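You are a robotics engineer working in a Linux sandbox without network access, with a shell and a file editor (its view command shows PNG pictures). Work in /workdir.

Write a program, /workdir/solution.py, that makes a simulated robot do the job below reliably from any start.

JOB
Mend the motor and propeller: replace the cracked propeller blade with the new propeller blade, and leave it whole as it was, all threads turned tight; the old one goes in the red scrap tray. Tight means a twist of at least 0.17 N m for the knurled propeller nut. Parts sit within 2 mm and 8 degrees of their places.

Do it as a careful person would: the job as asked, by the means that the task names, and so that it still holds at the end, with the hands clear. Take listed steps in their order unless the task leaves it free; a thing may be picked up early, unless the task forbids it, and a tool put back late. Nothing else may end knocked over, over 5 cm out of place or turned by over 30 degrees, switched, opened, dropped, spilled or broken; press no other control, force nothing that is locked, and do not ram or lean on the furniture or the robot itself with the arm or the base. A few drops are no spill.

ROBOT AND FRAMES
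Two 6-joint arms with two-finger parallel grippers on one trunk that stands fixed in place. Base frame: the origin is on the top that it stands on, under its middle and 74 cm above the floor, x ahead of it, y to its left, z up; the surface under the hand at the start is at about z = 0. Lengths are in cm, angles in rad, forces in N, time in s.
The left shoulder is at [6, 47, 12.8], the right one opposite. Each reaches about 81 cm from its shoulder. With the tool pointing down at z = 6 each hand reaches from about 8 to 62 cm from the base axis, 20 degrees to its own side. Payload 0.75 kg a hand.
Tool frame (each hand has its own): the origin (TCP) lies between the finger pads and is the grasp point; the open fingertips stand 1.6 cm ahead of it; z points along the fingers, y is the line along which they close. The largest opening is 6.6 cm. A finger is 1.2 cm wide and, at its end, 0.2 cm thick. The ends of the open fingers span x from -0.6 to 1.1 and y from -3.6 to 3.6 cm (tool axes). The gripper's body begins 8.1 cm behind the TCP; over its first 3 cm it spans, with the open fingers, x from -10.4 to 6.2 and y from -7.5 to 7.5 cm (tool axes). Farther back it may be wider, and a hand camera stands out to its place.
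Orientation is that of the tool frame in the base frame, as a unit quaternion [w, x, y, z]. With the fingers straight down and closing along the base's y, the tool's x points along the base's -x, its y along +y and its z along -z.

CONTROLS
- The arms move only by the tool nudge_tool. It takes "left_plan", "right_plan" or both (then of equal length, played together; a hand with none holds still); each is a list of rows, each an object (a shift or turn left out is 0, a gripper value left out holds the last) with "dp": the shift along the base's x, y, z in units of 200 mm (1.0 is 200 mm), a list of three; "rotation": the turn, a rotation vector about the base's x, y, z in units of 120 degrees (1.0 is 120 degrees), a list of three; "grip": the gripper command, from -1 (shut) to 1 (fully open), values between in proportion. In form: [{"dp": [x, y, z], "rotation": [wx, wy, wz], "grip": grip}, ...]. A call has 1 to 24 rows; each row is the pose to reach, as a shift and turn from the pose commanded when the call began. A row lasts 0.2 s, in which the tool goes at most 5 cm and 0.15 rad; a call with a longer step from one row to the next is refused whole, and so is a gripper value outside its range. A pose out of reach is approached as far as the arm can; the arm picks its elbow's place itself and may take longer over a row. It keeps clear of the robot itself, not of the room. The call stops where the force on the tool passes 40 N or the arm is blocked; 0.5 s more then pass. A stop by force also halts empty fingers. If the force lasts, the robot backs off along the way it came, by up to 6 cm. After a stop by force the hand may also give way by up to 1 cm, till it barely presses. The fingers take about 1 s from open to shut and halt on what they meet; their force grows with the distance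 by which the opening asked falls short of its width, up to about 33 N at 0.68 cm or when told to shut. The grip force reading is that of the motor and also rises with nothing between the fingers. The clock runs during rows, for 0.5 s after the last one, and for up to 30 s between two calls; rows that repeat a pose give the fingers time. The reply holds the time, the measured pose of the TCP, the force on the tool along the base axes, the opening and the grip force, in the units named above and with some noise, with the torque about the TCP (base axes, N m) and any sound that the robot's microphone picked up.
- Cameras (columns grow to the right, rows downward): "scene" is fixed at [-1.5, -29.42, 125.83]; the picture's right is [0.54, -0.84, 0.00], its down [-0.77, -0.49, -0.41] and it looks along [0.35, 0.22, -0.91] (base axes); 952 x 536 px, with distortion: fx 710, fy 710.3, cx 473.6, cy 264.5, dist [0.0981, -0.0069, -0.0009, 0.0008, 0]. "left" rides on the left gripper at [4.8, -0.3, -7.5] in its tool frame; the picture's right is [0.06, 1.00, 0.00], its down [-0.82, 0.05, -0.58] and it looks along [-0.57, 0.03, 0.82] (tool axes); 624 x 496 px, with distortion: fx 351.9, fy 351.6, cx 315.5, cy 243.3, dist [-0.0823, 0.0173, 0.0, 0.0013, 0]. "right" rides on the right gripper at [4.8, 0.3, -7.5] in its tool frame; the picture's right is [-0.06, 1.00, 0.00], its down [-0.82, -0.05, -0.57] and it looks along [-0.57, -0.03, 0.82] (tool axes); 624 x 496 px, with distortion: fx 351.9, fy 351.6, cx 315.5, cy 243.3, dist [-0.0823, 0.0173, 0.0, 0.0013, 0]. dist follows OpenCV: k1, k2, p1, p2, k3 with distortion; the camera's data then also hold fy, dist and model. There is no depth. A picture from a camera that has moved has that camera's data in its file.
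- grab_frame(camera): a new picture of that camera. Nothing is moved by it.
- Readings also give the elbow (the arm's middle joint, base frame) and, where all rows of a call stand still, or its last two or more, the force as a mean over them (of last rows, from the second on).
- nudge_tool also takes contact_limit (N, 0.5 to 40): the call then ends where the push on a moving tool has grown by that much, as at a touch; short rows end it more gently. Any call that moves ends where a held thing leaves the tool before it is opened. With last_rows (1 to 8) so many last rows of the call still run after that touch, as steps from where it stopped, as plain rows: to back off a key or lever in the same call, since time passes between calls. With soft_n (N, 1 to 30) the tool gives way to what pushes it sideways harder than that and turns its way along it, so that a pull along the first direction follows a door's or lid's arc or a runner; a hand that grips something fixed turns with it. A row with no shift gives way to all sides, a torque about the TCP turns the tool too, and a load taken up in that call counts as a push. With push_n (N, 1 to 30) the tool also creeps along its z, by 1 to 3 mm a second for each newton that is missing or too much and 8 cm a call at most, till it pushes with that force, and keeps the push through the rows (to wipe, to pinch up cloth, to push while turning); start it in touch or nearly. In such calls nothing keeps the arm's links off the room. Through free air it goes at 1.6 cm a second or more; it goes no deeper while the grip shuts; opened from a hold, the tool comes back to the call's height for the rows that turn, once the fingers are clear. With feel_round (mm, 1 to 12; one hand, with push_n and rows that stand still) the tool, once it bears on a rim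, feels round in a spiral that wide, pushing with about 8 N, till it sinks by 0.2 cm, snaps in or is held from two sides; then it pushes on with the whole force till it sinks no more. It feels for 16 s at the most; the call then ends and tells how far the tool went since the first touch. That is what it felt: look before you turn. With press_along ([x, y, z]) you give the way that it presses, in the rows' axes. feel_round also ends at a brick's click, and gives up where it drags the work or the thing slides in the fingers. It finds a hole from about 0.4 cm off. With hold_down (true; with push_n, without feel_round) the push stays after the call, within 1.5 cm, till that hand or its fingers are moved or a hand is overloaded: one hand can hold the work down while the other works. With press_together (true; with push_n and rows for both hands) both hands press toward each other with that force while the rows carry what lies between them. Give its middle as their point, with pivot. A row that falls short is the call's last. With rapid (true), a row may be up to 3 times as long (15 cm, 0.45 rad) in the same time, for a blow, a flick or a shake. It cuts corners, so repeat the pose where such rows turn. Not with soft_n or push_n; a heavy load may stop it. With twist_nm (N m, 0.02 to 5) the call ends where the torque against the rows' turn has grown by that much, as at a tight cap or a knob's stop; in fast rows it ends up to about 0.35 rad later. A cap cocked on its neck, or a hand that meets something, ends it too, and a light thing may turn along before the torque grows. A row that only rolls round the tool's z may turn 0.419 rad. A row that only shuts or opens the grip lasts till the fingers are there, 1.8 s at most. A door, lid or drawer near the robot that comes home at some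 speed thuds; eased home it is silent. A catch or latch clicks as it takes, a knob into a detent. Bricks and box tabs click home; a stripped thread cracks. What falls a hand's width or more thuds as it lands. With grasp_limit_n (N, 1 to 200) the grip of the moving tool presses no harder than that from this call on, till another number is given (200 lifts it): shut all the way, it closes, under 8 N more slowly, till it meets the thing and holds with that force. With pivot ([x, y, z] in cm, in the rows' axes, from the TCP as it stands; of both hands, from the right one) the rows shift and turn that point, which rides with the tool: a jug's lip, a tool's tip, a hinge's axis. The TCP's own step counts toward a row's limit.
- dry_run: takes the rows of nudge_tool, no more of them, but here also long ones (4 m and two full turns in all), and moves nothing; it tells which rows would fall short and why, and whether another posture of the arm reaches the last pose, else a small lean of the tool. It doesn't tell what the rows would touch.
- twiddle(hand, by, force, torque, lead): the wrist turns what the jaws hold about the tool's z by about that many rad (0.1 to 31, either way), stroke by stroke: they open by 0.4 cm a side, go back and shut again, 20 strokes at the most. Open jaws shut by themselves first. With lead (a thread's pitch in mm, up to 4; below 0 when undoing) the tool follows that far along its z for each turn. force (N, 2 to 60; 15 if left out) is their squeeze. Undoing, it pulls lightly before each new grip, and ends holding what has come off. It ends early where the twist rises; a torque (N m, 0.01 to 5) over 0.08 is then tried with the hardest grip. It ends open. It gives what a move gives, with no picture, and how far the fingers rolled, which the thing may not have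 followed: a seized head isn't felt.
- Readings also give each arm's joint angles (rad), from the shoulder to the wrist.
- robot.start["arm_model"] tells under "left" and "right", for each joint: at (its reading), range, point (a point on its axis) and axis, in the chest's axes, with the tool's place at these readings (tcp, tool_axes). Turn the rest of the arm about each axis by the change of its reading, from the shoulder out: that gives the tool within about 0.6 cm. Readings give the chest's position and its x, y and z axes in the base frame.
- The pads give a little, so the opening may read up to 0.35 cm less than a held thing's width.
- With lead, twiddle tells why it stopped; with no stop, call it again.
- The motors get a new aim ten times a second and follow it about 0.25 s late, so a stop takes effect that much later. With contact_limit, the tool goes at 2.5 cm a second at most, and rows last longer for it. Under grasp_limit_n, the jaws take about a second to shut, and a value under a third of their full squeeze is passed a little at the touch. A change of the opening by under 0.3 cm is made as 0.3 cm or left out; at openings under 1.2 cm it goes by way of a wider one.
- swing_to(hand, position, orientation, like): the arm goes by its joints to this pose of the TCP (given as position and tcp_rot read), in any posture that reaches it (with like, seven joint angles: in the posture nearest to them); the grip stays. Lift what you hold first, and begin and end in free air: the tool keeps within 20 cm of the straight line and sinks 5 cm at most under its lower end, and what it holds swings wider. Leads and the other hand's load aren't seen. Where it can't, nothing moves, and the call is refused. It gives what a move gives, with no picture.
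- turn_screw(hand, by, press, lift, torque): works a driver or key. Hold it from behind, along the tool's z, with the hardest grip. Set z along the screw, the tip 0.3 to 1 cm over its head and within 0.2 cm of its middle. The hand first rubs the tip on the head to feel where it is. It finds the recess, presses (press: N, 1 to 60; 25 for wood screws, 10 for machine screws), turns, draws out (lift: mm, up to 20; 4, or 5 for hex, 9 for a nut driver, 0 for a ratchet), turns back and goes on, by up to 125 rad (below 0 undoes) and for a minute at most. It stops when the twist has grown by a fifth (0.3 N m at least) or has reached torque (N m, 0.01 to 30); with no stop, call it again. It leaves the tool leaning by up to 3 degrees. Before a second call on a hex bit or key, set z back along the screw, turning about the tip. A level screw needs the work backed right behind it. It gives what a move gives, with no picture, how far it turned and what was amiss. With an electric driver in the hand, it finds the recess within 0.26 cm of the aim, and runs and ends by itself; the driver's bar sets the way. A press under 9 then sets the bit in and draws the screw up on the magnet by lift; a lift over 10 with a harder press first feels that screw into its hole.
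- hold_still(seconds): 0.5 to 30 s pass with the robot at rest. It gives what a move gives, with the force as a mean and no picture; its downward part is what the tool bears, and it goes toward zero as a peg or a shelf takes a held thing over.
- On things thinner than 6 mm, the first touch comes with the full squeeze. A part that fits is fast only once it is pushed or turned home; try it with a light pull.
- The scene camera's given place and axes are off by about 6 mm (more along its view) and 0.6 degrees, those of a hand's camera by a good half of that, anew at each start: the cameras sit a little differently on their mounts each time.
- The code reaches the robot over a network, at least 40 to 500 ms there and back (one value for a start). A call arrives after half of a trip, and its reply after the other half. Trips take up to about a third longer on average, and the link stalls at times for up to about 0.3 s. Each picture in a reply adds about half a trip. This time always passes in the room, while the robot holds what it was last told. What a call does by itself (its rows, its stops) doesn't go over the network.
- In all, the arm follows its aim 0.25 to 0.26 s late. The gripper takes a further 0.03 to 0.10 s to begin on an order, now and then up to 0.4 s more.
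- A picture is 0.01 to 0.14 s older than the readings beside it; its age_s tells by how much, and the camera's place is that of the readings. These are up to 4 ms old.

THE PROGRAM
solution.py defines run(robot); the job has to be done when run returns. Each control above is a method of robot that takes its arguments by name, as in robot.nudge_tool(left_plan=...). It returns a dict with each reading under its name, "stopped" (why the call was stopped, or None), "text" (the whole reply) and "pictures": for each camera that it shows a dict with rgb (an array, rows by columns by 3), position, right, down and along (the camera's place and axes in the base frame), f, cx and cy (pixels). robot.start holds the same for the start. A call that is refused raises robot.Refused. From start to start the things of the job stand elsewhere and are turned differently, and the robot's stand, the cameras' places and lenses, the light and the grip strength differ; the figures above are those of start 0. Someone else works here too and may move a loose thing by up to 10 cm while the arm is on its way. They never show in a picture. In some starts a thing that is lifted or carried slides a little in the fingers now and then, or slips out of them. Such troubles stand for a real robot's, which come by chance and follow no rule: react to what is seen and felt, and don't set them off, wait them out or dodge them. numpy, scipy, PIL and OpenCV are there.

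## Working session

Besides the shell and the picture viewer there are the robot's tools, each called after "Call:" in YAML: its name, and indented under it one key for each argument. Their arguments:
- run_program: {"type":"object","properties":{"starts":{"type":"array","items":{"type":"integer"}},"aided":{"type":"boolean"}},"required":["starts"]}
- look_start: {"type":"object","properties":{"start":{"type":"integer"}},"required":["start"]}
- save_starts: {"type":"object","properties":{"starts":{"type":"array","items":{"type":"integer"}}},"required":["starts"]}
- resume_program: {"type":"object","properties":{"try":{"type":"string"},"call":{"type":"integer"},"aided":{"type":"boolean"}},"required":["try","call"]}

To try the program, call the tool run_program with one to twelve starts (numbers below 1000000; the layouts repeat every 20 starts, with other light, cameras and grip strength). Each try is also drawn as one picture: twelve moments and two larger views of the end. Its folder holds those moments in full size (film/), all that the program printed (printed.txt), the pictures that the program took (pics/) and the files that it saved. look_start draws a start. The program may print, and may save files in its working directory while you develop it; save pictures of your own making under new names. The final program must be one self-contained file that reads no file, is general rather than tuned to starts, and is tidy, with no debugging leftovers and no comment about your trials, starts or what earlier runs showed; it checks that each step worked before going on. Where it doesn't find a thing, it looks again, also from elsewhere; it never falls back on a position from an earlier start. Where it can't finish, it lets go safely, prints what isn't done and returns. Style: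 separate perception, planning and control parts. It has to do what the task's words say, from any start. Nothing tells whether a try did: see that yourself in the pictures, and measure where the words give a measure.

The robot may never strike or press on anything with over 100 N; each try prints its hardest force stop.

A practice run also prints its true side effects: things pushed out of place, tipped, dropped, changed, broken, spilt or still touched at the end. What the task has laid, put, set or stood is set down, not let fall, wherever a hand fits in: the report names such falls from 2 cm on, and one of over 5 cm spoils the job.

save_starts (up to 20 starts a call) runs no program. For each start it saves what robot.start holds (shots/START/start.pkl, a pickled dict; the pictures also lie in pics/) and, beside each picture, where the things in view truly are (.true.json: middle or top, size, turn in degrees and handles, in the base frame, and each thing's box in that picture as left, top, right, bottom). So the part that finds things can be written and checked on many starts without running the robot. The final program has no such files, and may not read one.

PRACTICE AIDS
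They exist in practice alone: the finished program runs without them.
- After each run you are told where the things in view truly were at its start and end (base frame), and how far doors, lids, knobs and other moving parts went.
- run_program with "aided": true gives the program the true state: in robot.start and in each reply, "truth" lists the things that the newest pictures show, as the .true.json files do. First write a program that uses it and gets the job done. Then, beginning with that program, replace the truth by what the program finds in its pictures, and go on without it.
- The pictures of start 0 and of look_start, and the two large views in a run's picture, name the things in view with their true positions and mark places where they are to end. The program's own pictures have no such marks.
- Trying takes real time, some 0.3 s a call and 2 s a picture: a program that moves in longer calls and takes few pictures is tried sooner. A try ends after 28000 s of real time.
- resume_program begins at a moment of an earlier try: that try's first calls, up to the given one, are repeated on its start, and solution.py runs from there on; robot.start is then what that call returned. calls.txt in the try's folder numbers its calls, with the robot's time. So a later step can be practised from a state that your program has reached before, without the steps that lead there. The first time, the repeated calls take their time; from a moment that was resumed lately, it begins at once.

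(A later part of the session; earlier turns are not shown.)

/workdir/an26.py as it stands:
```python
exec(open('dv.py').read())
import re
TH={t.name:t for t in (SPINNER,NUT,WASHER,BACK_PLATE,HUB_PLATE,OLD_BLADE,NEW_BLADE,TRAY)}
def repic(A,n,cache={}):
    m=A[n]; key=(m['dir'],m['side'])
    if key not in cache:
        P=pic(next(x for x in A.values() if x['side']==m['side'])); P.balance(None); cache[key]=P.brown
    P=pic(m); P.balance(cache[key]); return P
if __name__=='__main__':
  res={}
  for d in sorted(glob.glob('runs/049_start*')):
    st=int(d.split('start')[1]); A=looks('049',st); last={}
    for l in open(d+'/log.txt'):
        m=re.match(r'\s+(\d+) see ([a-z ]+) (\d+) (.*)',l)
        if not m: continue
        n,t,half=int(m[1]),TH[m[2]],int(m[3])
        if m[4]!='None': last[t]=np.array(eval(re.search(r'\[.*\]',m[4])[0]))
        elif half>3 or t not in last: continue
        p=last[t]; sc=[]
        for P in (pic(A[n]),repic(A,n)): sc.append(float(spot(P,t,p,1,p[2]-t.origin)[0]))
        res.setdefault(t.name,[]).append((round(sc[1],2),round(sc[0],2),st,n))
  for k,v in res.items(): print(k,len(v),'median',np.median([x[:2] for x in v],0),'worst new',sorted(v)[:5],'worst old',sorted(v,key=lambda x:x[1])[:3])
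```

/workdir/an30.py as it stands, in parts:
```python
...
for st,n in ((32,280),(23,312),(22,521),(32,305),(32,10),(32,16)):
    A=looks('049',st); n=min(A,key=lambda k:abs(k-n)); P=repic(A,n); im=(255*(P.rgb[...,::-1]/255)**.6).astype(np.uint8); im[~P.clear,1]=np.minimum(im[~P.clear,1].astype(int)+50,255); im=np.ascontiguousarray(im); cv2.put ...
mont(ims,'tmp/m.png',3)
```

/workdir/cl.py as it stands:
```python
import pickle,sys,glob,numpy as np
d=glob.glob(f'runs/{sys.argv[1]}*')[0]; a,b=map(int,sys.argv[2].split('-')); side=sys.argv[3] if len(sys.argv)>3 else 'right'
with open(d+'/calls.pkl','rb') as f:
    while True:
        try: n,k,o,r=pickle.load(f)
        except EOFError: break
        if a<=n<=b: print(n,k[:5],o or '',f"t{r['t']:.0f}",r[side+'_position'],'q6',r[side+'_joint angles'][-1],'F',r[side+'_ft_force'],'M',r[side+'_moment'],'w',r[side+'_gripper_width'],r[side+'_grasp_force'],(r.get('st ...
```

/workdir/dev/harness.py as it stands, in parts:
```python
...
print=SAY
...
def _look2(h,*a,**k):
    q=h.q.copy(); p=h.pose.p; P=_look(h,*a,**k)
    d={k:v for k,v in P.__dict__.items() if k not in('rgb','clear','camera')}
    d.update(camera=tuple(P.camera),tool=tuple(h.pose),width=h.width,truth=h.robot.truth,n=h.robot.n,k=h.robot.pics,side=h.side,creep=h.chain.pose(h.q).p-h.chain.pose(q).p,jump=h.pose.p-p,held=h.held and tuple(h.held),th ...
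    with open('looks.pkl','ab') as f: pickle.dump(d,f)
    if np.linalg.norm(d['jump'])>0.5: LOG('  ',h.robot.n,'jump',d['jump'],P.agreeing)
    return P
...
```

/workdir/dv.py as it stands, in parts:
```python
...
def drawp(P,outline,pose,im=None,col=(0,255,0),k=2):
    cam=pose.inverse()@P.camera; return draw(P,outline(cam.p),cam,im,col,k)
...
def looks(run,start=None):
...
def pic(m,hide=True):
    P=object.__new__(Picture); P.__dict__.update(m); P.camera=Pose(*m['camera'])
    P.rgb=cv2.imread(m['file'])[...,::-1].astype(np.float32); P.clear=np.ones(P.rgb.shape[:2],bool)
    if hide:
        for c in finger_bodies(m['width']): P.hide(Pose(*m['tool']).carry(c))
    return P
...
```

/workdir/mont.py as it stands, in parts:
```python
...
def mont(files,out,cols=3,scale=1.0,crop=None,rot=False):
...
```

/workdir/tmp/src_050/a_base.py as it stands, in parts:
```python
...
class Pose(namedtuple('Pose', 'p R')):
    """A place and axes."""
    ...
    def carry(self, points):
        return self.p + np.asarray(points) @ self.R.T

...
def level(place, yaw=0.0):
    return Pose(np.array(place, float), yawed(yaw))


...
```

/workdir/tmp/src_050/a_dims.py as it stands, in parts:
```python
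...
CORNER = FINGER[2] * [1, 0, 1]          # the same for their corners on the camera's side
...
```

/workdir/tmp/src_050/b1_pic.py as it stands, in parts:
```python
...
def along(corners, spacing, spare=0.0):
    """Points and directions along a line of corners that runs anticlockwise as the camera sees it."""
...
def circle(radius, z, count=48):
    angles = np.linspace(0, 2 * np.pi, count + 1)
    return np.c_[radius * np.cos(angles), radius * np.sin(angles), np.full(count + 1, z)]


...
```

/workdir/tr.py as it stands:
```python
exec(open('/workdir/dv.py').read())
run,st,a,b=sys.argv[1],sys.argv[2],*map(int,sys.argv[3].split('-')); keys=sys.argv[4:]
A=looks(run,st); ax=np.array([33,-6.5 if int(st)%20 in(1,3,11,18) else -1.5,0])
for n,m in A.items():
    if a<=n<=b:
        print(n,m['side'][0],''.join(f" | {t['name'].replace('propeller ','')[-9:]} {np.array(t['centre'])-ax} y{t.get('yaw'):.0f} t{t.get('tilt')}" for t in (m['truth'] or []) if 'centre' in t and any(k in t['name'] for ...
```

Call:
run_program:
  starts: [40,41,43,44,45,46,51,57,58,59,62,67]
  aided: true

```text
start 40: the program ran to its end; ended at 477 s after 294 calls; force stops 0; side effects: prop hub is still touched; prop blade does not stay where it was left; picture: runs/050_start40/film.png
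truly, at the start (base frame, cm): black cross mount middle [33.0, -1.5, 4.8], turned -90.0 degrees; red motor bell middle [33.0, -1.5, 8.8], turned -90.0 degrees; silver drive collar middle [33.0, -1.5, 8.2], turned -90.0 degrees; grey propeller hub middle [33.0, -1.5, 9.2], turned 180.0 degrees; propeller blade middle [41.5, 16.4, 1.5], turned -90.0 degrees; propeller blade middle [36.1, -6.8, 9.3], turned -60.0 degrees; propeller blade middle [36.1, 3.8, 9.3], turned 60.0 degrees; blue hub plate middle [33.0, -1.5, 10.1], turned -90.0 degrees; white spinner back plate middle [33.0, -1.5, 10.9], turned -90.0 degrees; orange spinner middle [33.0, -1.5, 13.3], turned -90.0 degrees; cracked propeller blade middle [26.9, -1.5, 9.3], turned -180.0 degrees; red scrap tray top [45.5, -20.5, 1.6], turned 90.0 degrees; motor stand middle [33.0, -1.5, 3.0], turned -90.0 degrees; red scrap tray middle [45.5, -20.5, 2.3], turned -90.0 degrees; motor building board middle [37.0, -1.5, 0.6], turned -90.0 degrees; motor leaflet middle [66.6, 1.0, 13.3], turned -89.0 degrees
truly, at the end (base frame, cm): black cross mount middle [33.1, -1.6, 5.4], turned -91.0 degrees; copper wound stator middle [33.4, -2.0, 6.5], turned -87.0 degrees; red motor bell middle [34.2, -3.5, 9.2], turned 27.0 degrees; silver drive collar middle [34.1, -3.2, 8.6], turned 30.0 degrees; grey propeller hub middle [34.3, -3.7, 9.5], turned -57.0 degrees; propeller blade middle [16.1, -20.3, 0.3], turned -89.0 degrees; propeller blade middle [37.5, 1.3, 11.1], turned 59.0 degrees; propeller blade middle [28.4, -4.4, 10.7], turned -174.0 degrees; blue hub plate middle [23.4, -14.0, 1.6], turned 29.0 degrees; white spinner back plate middle [31.9, -20.5, 1.7], turned 30.0 degrees; brass washer middle [31.1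, -27.2, 1.5], turned 30.0 degrees; knurled propeller nut middle [25.6, -20.0, 1.8], turned 100.0 degrees; orange spinner middle [23.7, -25.5, 3.7], turned 28.0 degrees; cracked propeller blade middle [37.3, -8.0, 6.4], turned -55.0 degrees; red scrap tray top [45.5, -20.5, 1.6], turned 90.0 degrees; motor stand middle [33.0, -1.5, 3.0], turned -90.0 degrees
FAILED 10 294 Unfinished('the left hand gets no hold on the shaft') drive:1881|attempt:1311|hold_hub:1461

start 41: the program ran to its end; ended at 1100 s after 707 calls; force stops 0; side effects: none; picture: runs/050_start41/film.png
truly, at the start (base frame, cm): black cross mount middle [33.0, -6.5, 4.8], turned -90.0 degrees; red motor bell middle [33.0, -6.5, 8.8], turned -90.0 degrees; silver drive collar middle [33.0, -6.5, 8.2], turned -90.0 degrees; grey propeller hub middle [33.0, -6.5, 9.2], turned 180.0 degrees; propeller blade middle [41.5, 11.4, 1.5], turned -90.0 degrees; propeller blade middle [36.1, -11.8, 9.3], turned -60.0 degrees; propeller blade middle [36.1, -1.2, 9.3], turned 60.0 degrees; blue hub plate middle [33.0, -6.5, 10.1], turned -90.0 degrees; white spinner back plate middle [33.0, -6.5, 10.9], turned -90.0 degrees; orange spinner middle [33.0, -6.5, 13.3], turned -90.0 degrees; cracked propeller blade middle [26.9, -6.5, 9.3], turned 180.0 degrees; red scrap tray top [35.6, -18.9, 1.6], turned -174.0 degrees; red scrap tray middle [35.6, -18.9, 2.3], turned 6.0 degrees; motor stand middle [33.0, -6.5, 3.0], turned -90.0 degrees; motor building board middle [37.0, -6.5, 0.6], turned -90.0 degrees; motor leaflet middle [67.8, -8.4, 13.3], turned -90.0 degrees
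truly, at the end (base frame, cm): black cross mount middle [32.9, -6.4, 4.8], turned -90.0 degrees; copper wound stator middle [32.9, -6.4, 5.6], turned -86.0 degrees; red motor bell middle [32.9, -6.3, 8.8], turned -89.0 degrees; silver drive collar middle [32.9, -6.3, 8.2], turned -91.0 degrees; grey propeller hub middle [32.9, -6.3, 9.2], turned 180.0 degrees; propeller blade middle [26.8, -6.4, 9.3], turned -179.0 degrees; propeller blade middle [35.9, -11.6, 9.3], turned -60.0 degrees; propeller blade middle [35.8, -0.9, 9.3], turned 62.0 degrees; blue hub plate middle [32.9, -6.4, 10.1], turned -34.0 degrees; white spinner back plate middle [32.9, -6.4, 10.9], turned -94.0 degrees; knurled propeller nut middle [32.9, -6.3, 12.5], turned 111.0 degrees; orange spinner middle [32.9, -6.3, 13.3], turned -89.0 degrees; cracked propeller blade middle [34.7, -20.2, 1.9], turned 9.0 degrees; red scrap tray top [35.5, -19.1, 1.6], turned -172.0 degrees; red scrap tray middle [35.5, -19.1, 2.3], turned 8.0 degrees; blue club t-shirt middle [30.0, -53.2, 5.3], its own corners (two of the hem, then the upper outer ends) [[42.1, -51.1, 5.5], [41.7, -57.6, 5.0], [33.0, -60.3, 5.1], [33.5, -46.0, 5.3]], the middle of its top edge [42.6, -53.2, 4.9], 27% lying open
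END #707 t1100 p70

start 43: the program ran to its end; ended at 980 s after 704 calls; force stops 0; side effects: none; picture: runs/050_start43/film.png
truly, at the start (base frame, cm): black cross mount middle [33.0, -6.5, 4.8], turned -90.0 degrees; red motor bell middle [33.0, -6.5, 8.8], turned -90.0 degrees; silver drive collar middle [33.0, -6.5, 8.2], turned -90.0 degrees; grey propeller hub middle [33.0, -6.5, 9.2], turned 180.0 degrees; propeller blade middle [41.5, 11.4, 1.5], turned -90.0 degrees; propeller blade middle [36.1, -11.8, 9.3], turned -60.0 degrees; propeller blade middle [36.1, -1.2, 9.3], turned 60.0 degrees; blue hub plate middle [33.0, -6.5, 10.1], turned -90.0 degrees; white spinner back plate middle [33.0, -6.5, 10.9], turned -90.0 degrees; orange spinner middle [33.0, -6.5, 13.3], turned -90.0 degrees; cracked propeller blade middle [26.9, -6.5, 9.3], turned -180.0 degrees; red scrap tray top [45.5, -25.5, 1.6], turned 90.0 degrees; red scrap tray middle [45.5, -25.5, 2.3], turned -90.0 degrees; motor stand middle [33.0, -6.5, 3.0], turned -90.0 degrees; motor building board middle [37.0, -6.5, 0.6], turned -90.0 degrees; blue club t-shirt middle [30.0, -53.2, 5.3], its own corners (two of the hem, then the upper outer ends) [[42.1, -51.1, 5.5], [41.7, -57.6, 5.0], [33.0, -60.3, 5.1], [33.5, -46.0, 5.3]], the middle of its top edge [42.6, -53.2, 4.9], 27% lying open
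truly, at the end (base frame, cm): black cross mount middle [32.8, -6.2, 4.8], turned -90.0 degrees; copper wound stator middle [32.8, -6.2, 5.6], turned -88.0 degrees; red motor bell middle [32.8, -6.1, 8.8], turned -87.0 degrees; silver drive collar middle [32.8, -6.1, 8.2], turned -88.0 degrees; grey propeller hub middle [32.8, -6.1, 9.2], turned 180.0 degrees; propeller blade middle [26.6, -6.2, 9.3], turned -179.0 degrees; propeller blade middle [35.9, -11.3, 9.3], turned -58.0 degrees; propeller blade middle [35.7, -0.7, 9.3], turned 62.0 degrees; blue hub plate middle [32.8, -6.1, 10.1], turned -84.0 degrees; white spinner back plate middle [32.8, -6.1, 10.9], turned -81.0 degrees; knurled propeller nut middle [32.8, -6.1, 12.5], turned 113.0 degrees; orange spinner middle [32.8, -6.1, 13.3], turned -83.0 degrees; cracked propeller blade middle [44.4, -26.0, 1.9], turned 100.0 degrees; red scrap tray top [45.4, -25.3, 1.6], turned 90.0 degrees; red scrap tray middle [45.4, -25.3, 2.3], turned -90.0 degrees; motor stand middle [32.9, -6.2, 3.0], turned -90.0 degrees
END #704 t980 p70

start 44: the program ran to its end; ended at 1068 s after 770 calls; force stops 0; side effects: none; picture: runs/050_start44/film.png
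truly, at the start (base frame, cm): black cross mount middle [33.0, -1.5, 4.8], turned -90.0 degrees; red motor bell middle [33.0, -1.5, 8.8], turned -90.0 degrees; silver drive collar middle [33.0, -1.5, 8.2], turned -90.0 degrees; grey propeller hub middle [33.0, -1.5, 9.2], turned -180.0 degrees; propeller blade middle [41.5, 16.4, 1.5], turned -90.0 degrees; propeller blade middle [36.1, -6.8, 9.3], turned -60.0 degrees; propeller blade middle [36.1, 3.8, 9.3], turned 60.0 degrees; blue hub plate middle [33.0, -1.5, 10.1], turned -90.0 degrees; white spinner back plate middle [33.0, -1.5, 10.9], turned -90.0 degrees; orange spinner middle [33.0, -1.5, 13.3], turned -90.0 degrees; cracked propeller blade middle [26.9, -1.5, 9.3], turned 180.0 degrees; red scrap tray top [35.5, -15.7, 1.6], turned 18.0 degrees; red scrap tray middle [35.5, -15.7, 2.3], turned -162.0 degrees; motor stand middle [33.0, -1.5, 3.0], turned -90.0 degrees; motor building board middle [37.0, -1.5, 0.6], turned -90.0 degrees; motor leaflet middle [66.0, -5.2, 13.3], turned -90.0 degrees
truly, at the end (base frame, cm): black cross mount middle [32.9, -1.4, 4.8], turned -90.0 degrees; copper wound stator middle [32.9, -1.4, 5.6], turned -82.0 degrees; red motor bell middle [32.8, -1.4, 8.8], turned -90.0 degrees; silver drive collar middle [32.8, -1.5, 8.2], turned -90.0 degrees; grey propeller hub middle [32.8, -1.5, 9.2], turned 179.0 degrees; propeller blade middle [26.7, -1.5, 9.3], turned -180.0 degrees; propeller blade middle [35.6, -6.9, 9.3], turned -63.0 degrees; propeller blade middle [35.7, 3.9, 9.3], turned 62.0 degrees; blue hub plate middle [32.8, -1.4, 10.1], turned -90.0 degrees; white spinner back plate middle [32.8, -1.4, 10.9], turned -90.0 degrees; knurled propeller nut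 middle [32.8, -1.4, 12.5], turned 115.0 degrees; orange spinner middle [32.8, -1.4, 13.3], turned -90.0 degrees; cracked propeller blade middle [34.7, -16.0, 1.9], turned 12.0 degrees; red scrap tray top [35.4, -15.2, 1.6], turned 17.0 degrees; red scrap tray middle [35.4, -15.2, 2.3], turned -163.0 degrees; blue club t-shirt middle [30.1, -48.2, 5.3], its own corners (two of the hem, then the upper outer ends) [[42.1, -46.1, 5.5], [41.7, -52.6, 5.0], [33.0, -55.2, 5.1], [33.5, -41.0, 5.3]], the middle of its top edge [42.6, -48.2, 4.9], 27% lying open
END #770 t1068 p71

start 45: the program ran to its end; ended at 885 s after 677 calls; force stops 0; side effects: none; picture: runs/050_start45/film.png
truly, at the start (base frame, cm): black cross mount middle [33.0, -1.5, 4.8], turned -90.0 degrees; red motor bell middle [33.0, -1.5, 8.8], turned -90.0 degrees; silver drive collar middle [33.0, -1.5, 8.2], turned -90.0 degrees; grey propeller hub middle [33.0, -1.5, 9.2], turned 180.0 degrees; propeller blade middle [41.5, 16.4, 1.5], turned -90.0 degrees; propeller blade middle [36.1, -6.8, 9.3], turned -60.0 degrees; propeller blade middle [36.1, 3.8, 9.3], turned 60.0 degrees; blue hub plate middle [33.0, -1.5, 10.1], turned -90.0 degrees; white spinner back plate middle [33.0, -1.5, 10.9], turned -90.0 degrees; orange spinner middle [33.0, -1.5, 13.3], turned -90.0 degrees; cracked propeller blade middle [26.9, -1.5, 9.3], turned 180.0 degrees; red scrap tray top [45.8, -6.3, 1.6], turned -91.0 degrees; motor stand middle [33.0, -1.5, 3.0], turned -90.0 degrees; motor building board middle [37.0, -1.5, 0.6], turned -90.0 degrees; red scrap tray middle [45.8, -6.3, 2.3], turned 89.0 degrees; blue club t-shirt middle [30.0, -48.2, 5.3], its own corners (two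 of the hem, then the upper outer ends) [[42.1, -46.1, 5.5], [41.7, -52.6, 5.0], [33.0, -55.3, 5.1], [33.5, -41.0, 5.3]], the middle of its top edge [42.6, -48.2, 4.9], 27% lying open
truly, at the end (base frame, cm): black cross mount middle [32.9, -1.4, 4.8], turned -90.0 degrees; copper wound stator middle [32.9, -1.4, 5.6], turned -92.0 degrees; red motor bell middle [32.9, -1.4, 8.8], turned -89.0 degrees; silver drive collar middle [32.9, -1.4, 8.2], turned -90.0 degrees; grey propeller hub middle [32.9, -1.3, 9.2], turned 180.0 degrees; propeller blade middle [26.7, -1.4, 9.3], turned -179.0 degrees; propeller blade middle [35.9, -6.7, 9.3], turned -61.0 degrees; propeller blade middle [35.9, 4.0, 9.3], turned 61.0 degrees; blue hub plate middle [32.9, -1.4, 10.1], turned -89.0 degrees; white spinner back plate middle [32.9, -1.4, 10.9], turned -76.0 degrees; knurled propeller nut middle [32.9, -1.4, 12.5], turned 109.0 degrees; orange spinner middle [32.9, -1.4, 13.3], turned -88.0 degrees; cracked propeller blade middle [45.9, -5.8, 1.9], turned 83.0 degrees; red scrap tray top [46.0, -6.2, 1.6], turned -91.0 degrees; blue club t-shirt middle [30.0, -48.2, 5.3], its own corners (two of the hem, then the upper outer ends) [[42.1, -46.1, 5.5], [41.7, -52.6, 5.0], [33.0, -55.3, 5.1], [33.5, -41.0, 5.3]], the middle of its top edge [42.6, -48.2, 4.9], 27% lying open; motor stand middle [32.9, -1.4, 3.0], turned -90.0 degrees
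END #677 t885 p69

start 46: the program ran to its end; ended at 964 s after 692 calls; force stops 0; side effects: none; picture: runs/050_start46/film.png
truly, at the start (base frame, cm): black cross mount middle [33.0, -1.5, 4.8], turned -90.0 degrees; red motor bell middle [33.0, -1.5, 8.8], turned -90.0 degrees; silver drive collar middle [33.0, -1.5, 8.2], turned -90.0 degrees; grey propeller hub middle [33.0, -1.5, 9.2], turned -180.0 degrees; propeller blade middle [41.5, 16.4, 1.5], turned -90.0 degrees; propeller blade middle [36.1, -6.8, 9.3], turned -60.0 degrees; propeller blade middle [36.1, 3.8, 9.3], turned 60.0 degrees; white spinner back plate middle [33.0, -1.5, 10.9], turned -90.0 degrees; orange spinner middle [33.0, -1.5, 13.3], turned -90.0 degrees; cracked propeller blade middle [26.9, -1.5, 9.3], turned -180.0 degrees; red scrap tray top [45.5, -20.5, 1.6], turned 90.0 degrees; motor stand middle [33.0, -1.5, 3.0], turned -90.0 degrees; motor building board middle [37.0, -1.5, 0.6], turned -90.0 degrees; red scrap tray middle [45.5, -20.5, 2.3], turned -90.0 degrees; motor leaflet middle [67.3, -6.6, 13.3], turned -90.0 degrees; blue club t-shirt middle [30.1, -48.2, 5.3], its own corners (two of the hem, then the upper outer ends) [[42.1, -46.1, 5.5], [41.7, -52.6, 5.0], [33.0, -55.2, 5.1], [33.5, -41.0, 5.3]], the middle of its top edge [42.6, -48.2, 4.9], 27% lying open
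truly, at the end (base frame, cm): black cross mount middle [32.8, -1.3, 4.8], turned -90.0 degrees; copper wound stator middle [32.8, -1.3, 5.6], turned -86.0 degrees; red motor bell middle [32.8, -1.2, 8.8], turned -85.0 degrees; silver drive collar middle [32.8, -1.3, 8.2], turned -84.0 degrees; grey propeller hub middle [32.8, -1.2, 9.2], turned 179.0 degrees; propeller blade middle [26.7, -1.3, 9.3], turned -179.0 degrees; propeller blade middle [35.8, -6.5, 9.3], turned -60.0 degrees; propeller blade middle [35.8, 4.1, 9.3], turned 61.0 degrees; blue hub plate middle [32.8, -1.3, 10.1], turned -77.0 degrees; white spinner back plate middle [32.8, -1.2, 10.9], turned -77.0 degrees; knurled propeller nut middle [32.8, -1.2, 12.5], turned 110.0 degrees; orange spinner middle [32.8, -1.2, 13.3], turned -86.0 degrees; cracked propeller blade middle [45.2, -20.9, 1.9], turned 97.0 degrees; red scrap tray top [45.9, -20.3, 1.6], turned 90.0 degrees; red scrap tray middle [45.9, -20.3, 2.3], turned -90.0 degrees; blue club t-shirt middle [30.1, -48.2, 5.3], its own corners (two of the hem, then the upper outer ends) [[42.1, -46.1, 5.5], [41.7, -52.6, 5.0], [33.0, -55.2, 5.1], [33.5, -41.0, 5.3]], the middle of its top edge [42.6, -48.2, 4.9], 27% lying open
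END #692 t963 p73

start 51: the program ran to its end; ended at 470 s after 291 calls; force stops 0; side effects: motor bell is still touched; prop hub is still touched; prop blade does not stay where it was left; prop blade old does not stay where it was left; prop blade does not stay where it was left; motor bell does not stay where it was left; picture: runs/050_start51/film.png
truly, at the start (base frame, cm): black cross mount middle [33.0, -6.5, 4.8], turned -90.0 degrees; red motor bell middle [33.0, -6.5, 8.8], turned -90.0 degrees; silver drive collar middle [33.0, -6.5, 8.2], turned -90.0 degrees; grey propeller hub middle [33.0, -6.5, 9.2], turned -180.0 degrees; propeller blade middle [41.5, 11.4, 1.5], turned -90.0 degrees; propeller blade middle [36.1, -11.8, 9.3], turned -60.0 degrees; propeller blade middle [36.1, -1.2, 9.3], turned 60.0 degrees; blue hub plate middle [33.0, -6.5, 10.1], turned -90.0 degrees; white spinner back plate middle [33.0, -6.5, 10.9], turned -90.0 degrees; orange spinner middle [33.0, -6.5, 13.3], turned -90.0 degrees; cracked propeller blade middle [26.9, -6.5, 9.3], turned -180.0 degrees; red scrap tray top [45.5, -25.5, 1.6], turned 90.0 degrees; motor stand middle [33.0, -6.5, 3.0], turned -90.0 degrees; motor building board middle [37.0, -6.5, 0.6], turned -90.0 degrees; red scrap tray middle [45.5, -25.5, 2.3], turned -90.0 degrees; motor leaflet middle [66.6, -6.7, 13.3], turned -91.0 degrees
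truly, at the end (base frame, cm): red motor bell middle [34.0, -8.4, 9.1], turned 31.0 degrees; silver drive collar middle [33.9, -8.1, 8.5], turned 31.0 degrees; grey propeller hub middle [34.2, -8.6, 9.4], turned -58.0 degrees; propeller blade middle [15.7, -24.5, 0.3], turned -90.0 degrees; propeller blade middle [37.5, -3.7, 11.0], turned 57.0 degrees; propeller blade middle [28.2, -9.2, 10.6], turned -176.0 degrees; blue hub plate middle [23.4, -18.9, 1.6], turned 28.0 degrees; white spinner back plate middle [32.9, -26.5, 1.7], turned 29.0 degrees; brass washer middle [31.3, -32.1, 1.5], turned 29.0 degrees; knurled propeller nut middle [25.7, -24.9, 1.8], turned 99.0 degrees; orange spinner middle [23.8, -30.7, 3.7], turned 27.0 degrees; cracked propeller blade middle [36.8, -13.1, 6.2], turned -61.0 degrees; red scrap tray top [45.5, -25.4, 1.6], turned 90.0 degrees; motor stand middle [33.0, -6.4, 3.0], turned -90.0 degrees; motor building board middle [37.0, -6.4, 0.6], turned -90.0 degrees; red scrap tray middle [45.5, -25.4, 2.3], turned -90.0 degrees
FAILED 10 291 Unfinished('the left hand gets no hold on the shaft') drive:1881|attempt:1311|hold_hub:1461

start 57: the program ran to its end; ended at 999 s after 762 calls; force stops 0; side effects: none; picture: runs/050_start57/film.png
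truly, at the start (base frame, cm): black cross mount middle [33.0, -1.5, 4.8], turned -90.0 degrees; red motor bell middle [33.0, -1.5, 8.8], turned -90.0 degrees; silver drive collar middle [33.0, -1.5, 8.2], turned -90.0 degrees; grey propeller hub middle [33.0, -1.5, 9.2], turned 180.0 degrees; propeller blade middle [41.5, 16.4, 1.5], turned -90.0 degrees; propeller blade middle [36.1, -6.8, 9.3], turned -60.0 degrees; propeller blade middle [36.1, 3.8, 9.3], turned 60.0 degrees; blue hub plate middle [33.0, -1.5, 10.1], turned -90.0 degrees; white spinner back plate middle [33.0, -1.5, 10.9], turned -90.0 degrees; orange spinner middle [33.0, -1.5, 13.3], turned -90.0 degrees; cracked propeller blade middle [26.9, -1.5, 9.3], turned -180.0 degrees; red scrap tray top [45.5, -20.5, 1.6], turned 90.0 degrees; motor stand middle [33.0, -1.5, 3.0], turned -90.0 degrees; red scrap tray middle [45.5, -20.5, 2.3], turned -90.0 degrees; motor building board middle [37.0, -1.5, 0.6], turned -90.0 degrees; blue club t-shirt middle [30.0, -48.2, 5.3], its own corners (two of the hem, then the upper outer ends) [[42.1, -46.1, 5.5], [41.7, -52.6, 5.0], [33.0, -55.3, 5.1], [33.5, -41.0, 5.3]], the middle of its top edge [42.6, -48.2, 4.9], 27% lying open
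truly, at the end (base frame, cm): black cross mount middle [33.0, -1.4, 4.8], turned -90.0 degrees; copper wound stator middle [33.0, -1.4, 5.6], turned -60.0 degrees; red motor bell middle [33.0, -1.3, 8.8], turned -84.0 degrees; silver drive collar middle [33.0, -1.3, 8.2], turned -86.0 degrees; grey propeller hub middle [33.0, -1.3, 9.2], turned -180.0 degrees; propeller blade middle [26.8, -1.5, 9.3], turned -178.0 degrees; propeller blade middle [35.9, -6.7, 9.3], turned -62.0 degrees; propeller blade middle [35.8, 4.1, 9.3], turned 63.0 degrees; blue hub plate middle [32.9, -1.3, 10.1], turned -83.0 degrees; white spinner back plate middle [32.9, -1.4, 10.9], turned -73.0 degrees; knurled propeller nut middle [33.0, -1.3, 12.5], turned 116.0 degrees; orange spinner middle [33.0, -1.3, 13.3], turned -84.0 degrees; cracked propeller blade middle [44.9, -21.0, 1.9], turned 94.0 degrees; red scrap tray top [45.7, -20.4, 1.6], turned 90.0 degrees; red scrap tray middle [45.7, -20.4, 2.3], turned -90.0 degrees; motor stand middle [33.0, -1.4, 3.0], turned -90.0 degrees
END #762 t998 p72

start 58: the program ran to its end; ended at 921 s after 736 calls; force stops 0; side effects: none; picture: runs/050_start58/film.png
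truly, at the start (base frame, cm): black cross mount middle [33.0, -6.5, 4.8], turned -90.0 degrees; red motor bell middle [33.0, -6.5, 8.8], turned -90.0 degrees; silver drive collar middle [33.0, -6.5, 8.2], turned -90.0 degrees; grey propeller hub middle [33.0, -6.5, 9.2], turned 180.0 degrees; propeller blade middle [41.5, 11.4, 1.5], turned -90.0 degrees; propeller blade middle [36.1, -11.8, 9.3], turned -60.0 degrees; propeller blade middle [36.1, -1.2, 9.3], turned 60.0 degrees; blue hub plate middle [33.0, -6.5, 10.1], turned -90.0 degrees; white spinner back plate middle [33.0, -6.5, 10.9], turned -90.0 degrees; orange spinner middle [33.0, -6.5, 13.3], turned -90.0 degrees; cracked propeller blade middle [26.9, -6.5, 9.3], turned -180.0 degrees; red scrap tray top [45.5, -25.5, 1.6], turned 90.0 degrees; motor stand middle [33.0, -6.5, 3.0], turned -90.0 degrees; motor building board middle [37.0, -6.5, 0.6], turned -90.0 degrees; red scrap tray middle [45.5, -25.5, 2.3], turned -90.0 degrees; motor leaflet middle [66.6, -8.4, 13.3], turned -91.0 degrees
truly, at the end (base frame, cm): black cross mount middle [32.9, -6.3, 4.8], turned -90.0 degrees; copper wound stator middle [32.9, -6.3, 5.6], turned -93.0 degrees; red motor bell middle [32.9, -6.2, 8.8], turned -88.0 degrees; silver drive collar middle [32.9, -6.2, 8.2], turned -91.0 degrees; grey propeller hub middle [32.9, -6.2, 9.2], turned 179.0 degrees; propeller blade middle [26.8, -6.1, 9.3], turned 180.0 degrees; propeller blade middle [36.0, -11.5, 9.3], turned -59.0 degrees; propeller blade middle [36.0, -0.9, 9.3], turned 61.0 degrees; blue hub plate middle [32.9, -6.2, 10.1], turned -90.0 degrees; white spinner back plate middle [32.9, -6.2, 10.9], turned -90.0 degrees; knurled propeller nut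 middle [32.9, -6.2, 12.5], turned 105.0 degrees; orange spinner middle [32.9, -6.2, 13.3], turned -103.0 degrees; cracked propeller blade middle [44.6, -25.3, 1.9], turned 98.0 degrees; red scrap tray top [45.5, -25.4, 1.6], turned 90.0 degrees; red scrap tray middle [45.5, -25.4, 2.3], turned -90.0 degrees; blue club t-shirt middle [30.0, -53.2, 5.3], its own corners (two of the hem, then the upper outer ends) [[42.1, -51.1, 5.5], [41.7, -57.6, 5.0], [33.0, -60.3, 5.1], [33.5, -46.0, 5.3]], the middle of its top edge [42.6, -53.2, 4.9], 27% lying open
END #736 t921 p73

start 59: the program ran to its end; ended at 922 s after 697 calls; force stops 0; side effects: none; picture: runs/050_start59/film.png
truly, at the start (base frame, cm): black cross mount middle [33.0, -1.5, 4.8], turned -90.0 degrees; red motor bell middle [33.0, -1.5, 8.8], turned -90.0 degrees; silver drive collar middle [33.0, -1.5, 8.2], turned -90.0 degrees; grey propeller hub middle [33.0, -1.5, 9.2], turned -180.0 degrees; propeller blade middle [41.5, 16.4, 1.5], turned -90.0 degrees; propeller blade middle [36.1, -6.8, 9.3], turned -60.0 degrees; propeller blade middle [36.1, 3.8, 9.3], turned 60.0 degrees; white spinner back plate middle [33.0, -1.5, 10.9], turned -90.0 degrees; orange spinner middle [33.0, -1.5, 13.3], turned -90.0 degrees; cracked propeller blade middle [26.9, -1.5, 9.3], turned -180.0 degrees; red scrap tray top [45.5, -20.5, 1.6], turned 90.0 degrees; motor stand middle [33.0, -1.5, 3.0], turned -90.0 degrees; red scrap tray middle [45.5, -20.5, 2.3], turned -90.0 degrees; motor building board middle [37.0, -1.5, 0.6], turned -90.0 degrees; motor leaflet middle [66.0, -7.0, 13.3], turned -92.0 degrees; blue club t-shirt middle [30.1, -48.2, 5.3], its own corners (two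 of the hem, then the upper outer ends) [[42.1, -46.1, 5.5], [41.7, -52.6, 5.0], [33.0, -55.2, 5.1], [33.5, -41.0, 5.3]], the middle of its top edge [42.6, -48.2, 4.9], 27% lying open
truly, at the end (base frame, cm): black cross mount middle [32.9, -1.4, 4.8], turned -90.0 degrees; red motor bell middle [32.9, -1.4, 8.8], turned 35.0 degrees; silver drive collar middle [32.9, -1.3, 8.2], turned 35.0 degrees; grey propeller hub middle [32.9, -1.4, 9.2], turned -35.0 degrees; propeller blade middle [37.9, -4.8, 9.2], turned -34.0 degrees; propeller blade middle [33.2, 4.8, 9.2], turned 87.0 degrees; propeller blade middle [27.2, -3.8, 9.2], turned -157.0 degrees; white spinner back plate middle [32.9, -1.4, 11.0], turned 38.0 degrees; brass washer middle [32.9, -1.4, 11.7], turned 32.0 degrees; knurled propeller nut middle [24.6, -19.1, 1.8], turned 102.0 degrees; orange spinner middle [22.1, -24.8, 3.7], turned 16.0 degrees; cracked propeller blade middle [44.7, -21.0, 1.9], turned 97.0 degrees; red scrap tray top [45.9, -20.3, 1.6], turned 90.0 degrees; motor stand middle [32.9, -1.4, 3.0], turned -90.0 degrees; motor building board middle [37.0, -1.4, 0.6], turned -90.0 degrees; red scrap tray middle [45.9, -20.3, 2.3], turned -90.0 degrees
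   343 ANCHOR left
   345 ANCHOR left
   347 ANCHOR left
   553 ANCHOR left
   556 ANCHOR left
   558 ANCHOR left
   560 ANCHOR left
   562 ANCHOR left
   564 ANCHOR left
   566 ANCHOR left
   568 ANCHOR left
   570 ANCHOR left
   572 ANCHOR left
   574 ANCHOR left
Trying again: the left hand does not get to its place.
   580 ANCHOR left
   582 ANCHOR left
   584 ANCHOR left
   586 ANCHOR left
  STOP 593 stopped in row 9 (left hand): the arm was blocked (arm near the robot's body); t
   596 ANCHOR left
   598 ANCHOR left
   600 ANCHOR left
   602 ANCHOR left
   604 ANCHOR left
   606 ANCHOR left
   608 ANCHOR left
   610 ANCHOR left
   612 ANCHOR left
   614 ANCHOR left
Trying again: the left hand does not get to its place.
   620 ANCHOR left
   622 ANCHOR left
   624 ANCHOR left
   626 ANCHOR left
   634 ANCHOR left
   637 ANCHOR left
   639 ANCHOR left
   641 ANCHOR left
   643 ANCHOR left
   645 ANCHOR left
   647 ANCHOR left
   649 ANCHOR left
   651 ANCHOR left
   653 ANCHOR left
   655 ANCHOR left
Trying again: the left hand does not get to its place.
   661 ANCHOR left
   663 ANCHOR left
   665 ANCHOR left
   667 ANCHOR left
   675 ANCHOR left
   678 ANCHOR left
   680 ANCHOR left
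   682 ANCHOR left
   684 ANCHOR left
   686 ANCHOR left
   688 ANCHOR left
   690 ANCHOR left
   692 ANCHOR left
   694 ANCHOR left
   696 ANCHOR left
Trying again: the left hand does not get to its place.
FAILED 17 697 Unfinished('it keeps going wrong') drive:1881|attempt:1315

start 62: the program ran to its end; ended at 974 s after 695 calls; force stops 0; side effects: none; picture: runs/050_start62/film.png
truly, at the start (base frame, cm): black cross mount middle [33.0, -1.5, 4.8], turned -90.0 degrees; red motor bell middle [33.0, -1.5, 8.8], turned -90.0 degrees; silver drive collar middle [33.0, -1.5, 8.2], turned -90.0 degrees; grey propeller hub middle [33.0, -1.5, 9.2], turned -180.0 degrees; propeller blade middle [41.5, 16.4, 1.5], turned -90.0 degrees; propeller blade middle [36.1, -6.8, 9.3], turned -60.0 degrees; propeller blade middle [36.1, 3.8, 9.3], turned 60.0 degrees; blue hub plate middle [33.0, -1.5, 10.1], turned -90.0 degrees; white spinner back plate middle [33.0, -1.5, 10.9], turned -90.0 degrees; orange spinner middle [33.0, -1.5, 13.3], turned -90.0 degrees; cracked propeller blade middle [26.9, -1.5, 9.3], turned -180.0 degrees; red scrap tray top [45.5, -20.5, 1.6], turned 90.0 degrees; motor stand middle [33.0, -1.5, 3.0], turned -90.0 degrees; motor building board middle [37.0, -1.5, 0.6], turned -90.0 degrees; red scrap tray middle [45.5, -20.5, 2.3], turned -90.0 degrees; motor leaflet middle [66.5, 1.6, 13.3], turned -89.0 degrees
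truly, at the end (base frame, cm): black cross mount middle [32.9, -1.2, 4.8], turned -90.0 degrees; copper wound stator middle [32.8, -1.2, 5.6], turned -90.0 degrees; red motor bell middle [32.8, -1.1, 8.8], turned -86.0 degrees; silver drive collar middle [32.8, -1.1, 8.2], turned -88.0 degrees; grey propeller hub middle [32.8, -1.1, 9.2], turned -179.0 degrees; propeller blade middle [26.7, -1.2, 9.3], turned -179.0 degrees; propeller blade middle [36.0, -6.3, 9.3], turned -58.0 degrees; propeller blade middle [35.6, 4.4, 9.3], turned 64.0 degrees; blue hub plate middle [32.8, -1.1, 10.1], turned -87.0 degrees; white spinner back plate middle [32.8, -1.1, 10.9], turned -87.0 degrees; knurled propeller nut middle [32.8, -1.1, 12.5], turned 112.0 degrees; orange spinner middle [32.8, -1.1, 13.3], turned -88.0 degrees; cracked propeller blade middle [45.0, -21.1, 1.9], turned 96.0 degrees; red scrap tray top [45.9, -20.2, 1.6], turned 90.0 degrees; red scrap tray middle [45.9, -20.2, 2.3], turned -90.0 degrees; blue club t-shirt middle [30.1, -48.2, 5.3], its own corners (two of the hem, then the upper outer ends) [[42.1, -46.1, 5.5], [41.7, -52.6, 5.0], [33.0, -55.2, 5.1], [33.5, -41.0, 5.3]], the middle of its top edge [42.6, -48.2, 4.9], 27% lying open
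END #695 t974 p68

start 67: the program ran to its end; ended at 711 s after 442 calls; force stops 0; side effects: prop blade is still touched; picture: runs/050_start67/film.png
truly, at the start (base frame, cm): black cross mount middle [33.0, -1.5, 4.8], turned -90.0 degrees; red motor bell middle [33.0, -1.5, 8.8], turned -90.0 degrees; silver drive collar middle [33.0, -1.5, 8.2], turned -90.0 degrees; grey propeller hub middle [33.0, -1.5, 9.2], turned 180.0 degrees; propeller blade middle [41.5, 16.4, 1.5], turned -90.0 degrees; propeller blade middle [36.1, -6.8, 9.3], turned -60.0 degrees; propeller blade middle [36.1, 3.8, 9.3], turned 60.0 degrees; white spinner back plate middle [33.0, -1.5, 10.9], turned -90.0 degrees; orange spinner middle [33.0, -1.5, 13.3], turned -90.0 degrees; cracked propeller blade middle [26.9, -1.5, 9.3], turned 180.0 degrees; red scrap tray top [36.8, -14.8, 1.6], turned -176.0 degrees; motor stand middle [33.0, -1.5, 3.0], turned -90.0 degrees; motor building board middle [37.0, -1.5, 0.6], turned -90.0 degrees; red scrap tray middle [36.8, -14.8, 2.3], turned 4.0 degrees; motor leaflet middle [66.2, -1.7, 13.3], turned -90.0 degrees; blue club t-shirt middle [30.0, -48.2, 5.3], its own corners (two of the hem, then the upper outer ends) [[42.1, -46.1, 5.5], [41.7, -52.6, 5.0], [33.0, -55.3, 5.1], [33.5, -41.0, 5.3]], the middle of its top edge [42.6, -48.2, 4.9], 27% lying open
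truly, at the end (base frame, cm): black cross mount middle [32.9, -1.4, 4.8], turned -90.0 degrees; red motor bell middle [32.9, -1.4, 8.8], turned 32.0 degrees; silver drive collar middle [32.9, -1.4, 8.2], turned 31.0 degrees; grey propeller hub middle [32.9, -1.3, 9.2], turned -58.0 degrees; propeller blade middle [36.0, -6.5, 10.8], turned -59.0 degrees; propeller blade middle [35.7, 4.1, 9.0], turned 63.0 degrees; propeller blade middle [26.8, -1.5, 9.0], turned -178.0 degrees; blue hub plate middle [23.5, -10.9, 1.6], turned 33.0 degrees; white spinner back plate middle [37.5, -25.6, 1.7], turned 33.0 degrees; brass washer middle [30.7, -27.2, 1.5], turned 33.0 degrees; knurled propeller nut middle [22.3, -17.8, 1.8], turned 101.0 degrees; orange spinner middle [23.5, -25.7, 3.7], turned 31.0 degrees; cracked propeller blade middle [36.3, -15.0, 1.9], turned -171.0 degrees; motor stand middle [32.9, -1.4, 3.0], turned -90.0 degrees; motor building board middle [37.0, -1.5, 0.6], turned -90.0 degrees; red scrap tray middle [36.8, -14.7, 2.3], turned 4.0 degrees
FAILED 13 442 Unfinished('the new blade does not go onto its pin') drive:1881|attempt:1311|fit_blade:1632|lay_on_pin:1660
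```

```bash
cd /workdir; for s in 40 51; do sed -n '/^\[10\]/,$p' runs/050_start$s/log.txt | cut -c1-170; done; python3 cl.py 050_start40 277-294 left | cut -c1-130; python3 tr.py 050 40 277-295 hub; python3 tr.py 050 51 274-295 hub
```

```text
[10] hold the hub down #278 t456 p35
   279 bear 0 [ 0.8 -2.3 -0.6]
   293 bear 8 [-0.7  1.4  6.3]
   294 grip l 0.0
FAILED 10 294 Unfinished('the left hand gets no hold on the shaft') drive:1881|attempt:1311|hold_hub:1461
[10] hold the hub down #268 t440 p29
   269 bear 0 [-1.1 -1.1  0.3]
   290 bear 8 [1.3 0.1 5.1]
   291 grip l 0.0
FAILED 10 291 Unfinished('the left hand gets no hold on the shaft') drive:1881|attempt:1311|hold_hub:1461
277 nudge  t455 [33.2, 0.57, 6.88] q6 -0.003 F [0.1, -0.3, 16.9] M [-0.22, -0.11, 0.0] w 4.11 32.4 
278 nudge  t456 [33.2, 0.57, 6.88] q6 -0.003 F [-0.8, 0.3, 16.4] M [-0.23, -0.06, -0.01] w 4.11 33.4 
279 nudge  t458 [33.22, 0.59, 6.94] q6 -0.005 F [0.8, -2.3, -0.6] M [-0.21, -0.11, -0.04] w 4.11 32.7 
280 nudge  t459 [33.2, 0.62, 6.81] q6 -0.007 F [1.7, -2.5, -4.9] M [-0.13, -0.11, -0.09] w 5.82 0.1 
281 nudge  t461 [31.09, 4.1, 7.73] q6 -0.007 F [2.5, -5.0, -4.1] M [0.19, 0.08, 0.0] w 5.82 0.0 
282 nudge  t462 [31.1, 4.11, 7.97] q6 -0.007 F [2.7, -4.0, -3.7] M [0.11, 0.08, 0.01] w 2.01 0.0 
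283 nudge  t464 [30.81, 4.32, 12.61] q6 0.003 F [0.2, 0.2, -4.7] M [-0.17, -0.05, 0.07] w 2.01 0.2 
285 nudge  t466 [32.35, 1.83, 11.93] q6 0.01 F [-5.4, 7.4, 3.9] M [-0.13, -0.05, 0.08] w 2.04 0.6 
286 nudge  t467 [32.34, 1.86, 12.09] q6 0.017 F [0.5, -0.2, -5.5] M [0.07, 0.0, -0.03] w 2.04 0.1 
288 nudge  t469 [33.37, 0.21, 12.74] q6 -0.003 F [-3.5, 8.7, 5.4] M [-0.08, -0.08, 0.02] w 2.04 1.4 
289 nudge  t470 [33.35, 0.17, 12.61] q6 0.0 F [-1.1, 2.4, 1.6] M [-0.16, -0.13, 0.08] w 2.04 0.4 
290 nudge  t472 [33.32, 0.14, 12.62] q6 0.002 F [2.1, 1.4, 0.8] M [-0.11, -0.16, -0.04] w 2.04 0.7 
291 nudge  t473 [33.26, 0.15, 12.47] q6 0.002 F [0.4, 2.7, 1.8] M [-0.16, -0.17, 0.02] w 2.04 1.0 
292 nudge  t474 [33.24, 0.12, 12.5] q6 -0.003 F [-1.0, 4.7, 1.1] M [-0.07, -0.08, -0.03] w 1.38 1.3 
293 nudge  t475 [33.24, 0.17, 12.22] q6 -0.007 F [-0.7, 1.4, 6.3] M [-0.17, -0.15, -0.01] w 1.35 0.9 
294 nudge  t477 [33.24, 0.22, 11.9] q6 -0.003 F [0.9, 0.5, 5.4] M [-0.09, -0.06, 0.03] w 0.0 26.1 
284 l  | grey hub [-0.1  0.1  9.2] y-60 t0
287 l  | grey hub [ 0.1 -0.3  9.3] y-64 t7
274 l  | grey hub [-0.1  0.2  9.2] y-61 t0
280 l  | grey hub [ 0.1 -0.3  9.3] y-57 t7
```

```bash
cd /workdir && cat > an33.py <<'E'
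from an26 import *
ims=[]
for run,st,ns in (('050',40,(284,287)),('050',51,(274,280)),('050',62,None),('049',22,None)):
    A=looks(run,st)
    if ns is None: ns=[n for n,m in A.items() if m['side']=='left' and m['width']<2.3 and m['width']>1.8][:2]
    for n in ns:
        m=A[n]; P=pic(m); im=drawp(P,bell_outline,level([0,0,0]),k=1); T=Pose(*m['tool']); print(st,n,T.carry(CORNER),m['jump'],m['agreeing'],P.brown)
        im=drawp(P,lambda e:[along(circle(0.305,13),.1),along(circle(2.15,9.8),.2)],level([0,0,0]),im,(0,0,255),k=1)
        cv2.putText(im,f'{st} {n}',(4,14),0,.5,(0,255,0)); ims.append(cv2.resize(im,None,fx=.65,fy=.65))
mont(ims,'tmp/m.png',4)
E
python3 an33.py
```

```text
40 284 [-2.26  3.78 10.92] [ 0.07 -0.15  0.31] [0.23 0.   0.   0.97 0.85] [165.78 131.42  99.05]
40 287 [-0.75  1.39 10.08] [ 0.01  0.04 -0.27] [0.25 0.   0.   0.37 0.93] [166.38 131.89  99.41]
51 274 [-1.89  4.05 10.62] [ 0.2  -0.07  0.23] [0.16 0.   0.   0.94 0.91] [141.55 124.32  99.49]
51 280 [-0.71  1.41 10.07] [-0.02  0.02 -0.29] [0.2  0.   0.   0.33 0.84] [136.78 120.14  96.15]
62 253 [-2.07  3.68 11.1 ] [ 0.07 -0.1   0.29] [0.2  0.   0.   0.97 0.86] [130.43 102.4   80.  ]
62 255 [-0.72  1.26 10.28] [ 0.08 -0.14 -0.09] [0.22 0.   0.   0.94 0.88] [141.24 110.88  86.63]
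22 258 [-2.05  3.72 10.86] [ 0.08 -0.07  0.23] [0.24 0.   0.   0.94 0.96] [131.48 109.16  78.76]
22 260 [-0.69  1.37 10.4 ] [ 0.09 -0.12 -0.03] [0.24 0.   0.   0.94 0.9 ] [130.46 109.87  78.99]
```

View /workdir/tmp/m.png

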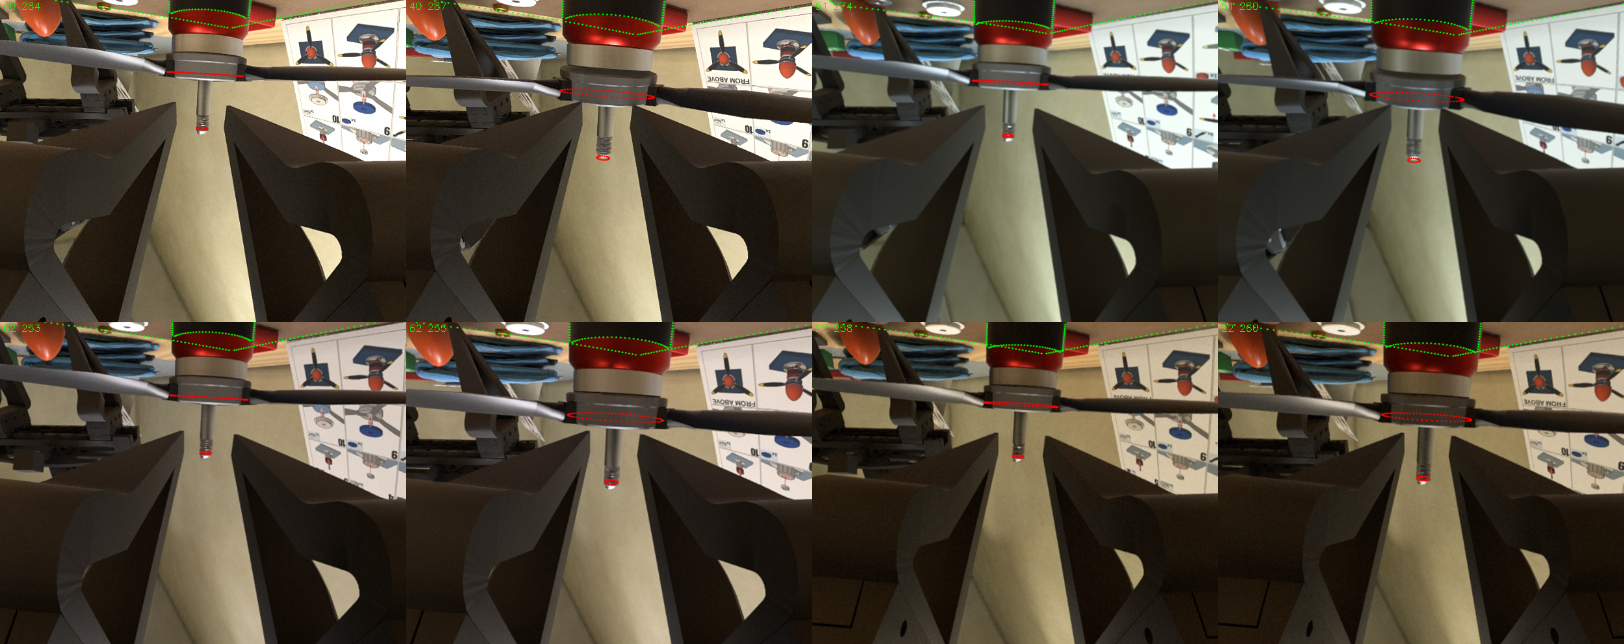

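```bash
cd /workdir && cat > an34.py <<'E'
from an26 import *
ims=[]
for run,st,n in (('049',22,258),('049',22,260),('050',51,274),('050',62,255)):
    A=looks(run,st); m=A[n]; P=pic(m); P.rgb=255*(P.rgb/255)**.7
    im=drawp(P,lambda e:[along(circle(0.4,13),.1),along(circle(2.15,9.8),.2),along(circle(2.15,8.6),.2),along(circle(1.9,7.8),.2),along(circle(2.1,7),.2)],level([0,0,0]),None,(0,0,255),k=3)
    ims.append(im[:780,560:1340])
print([(t['name'],t['size'],t['foot_top_z']) for t in m['truth'] if 'foot_top_z' in t and any(k in t['name'] for k in ('hub','bell','collar','blade'))])
mont(ims,'tmp/m.png',2)
E
python3 an34.py
```

```text
[('red motor bell', [4.2, 4.2, 8.3], [4.6, 13.0]), ('silver drive collar', [3.8, 3.8, 0.9], [7.7, 8.6]), ('grey propeller hub', [4.4, 4.4, 1.2], [8.6, 9.8]), ('propeller blade', [10.8, 2.2, 0.8], [-0.4, 1.0]), ('propeller blade', [10.8, 2.2, 0.8], [8.3, 9.9]), ('propeller blade', [10.8, 2.2, 0.8], [8.3, 9.9]), ('blue hub plate', [4.4, 4.4, 0.7], [1.2, 1.9]), ('cracked propeller blade', [10.8, 2.2, 0.8], [8.3, 9.9])]
```

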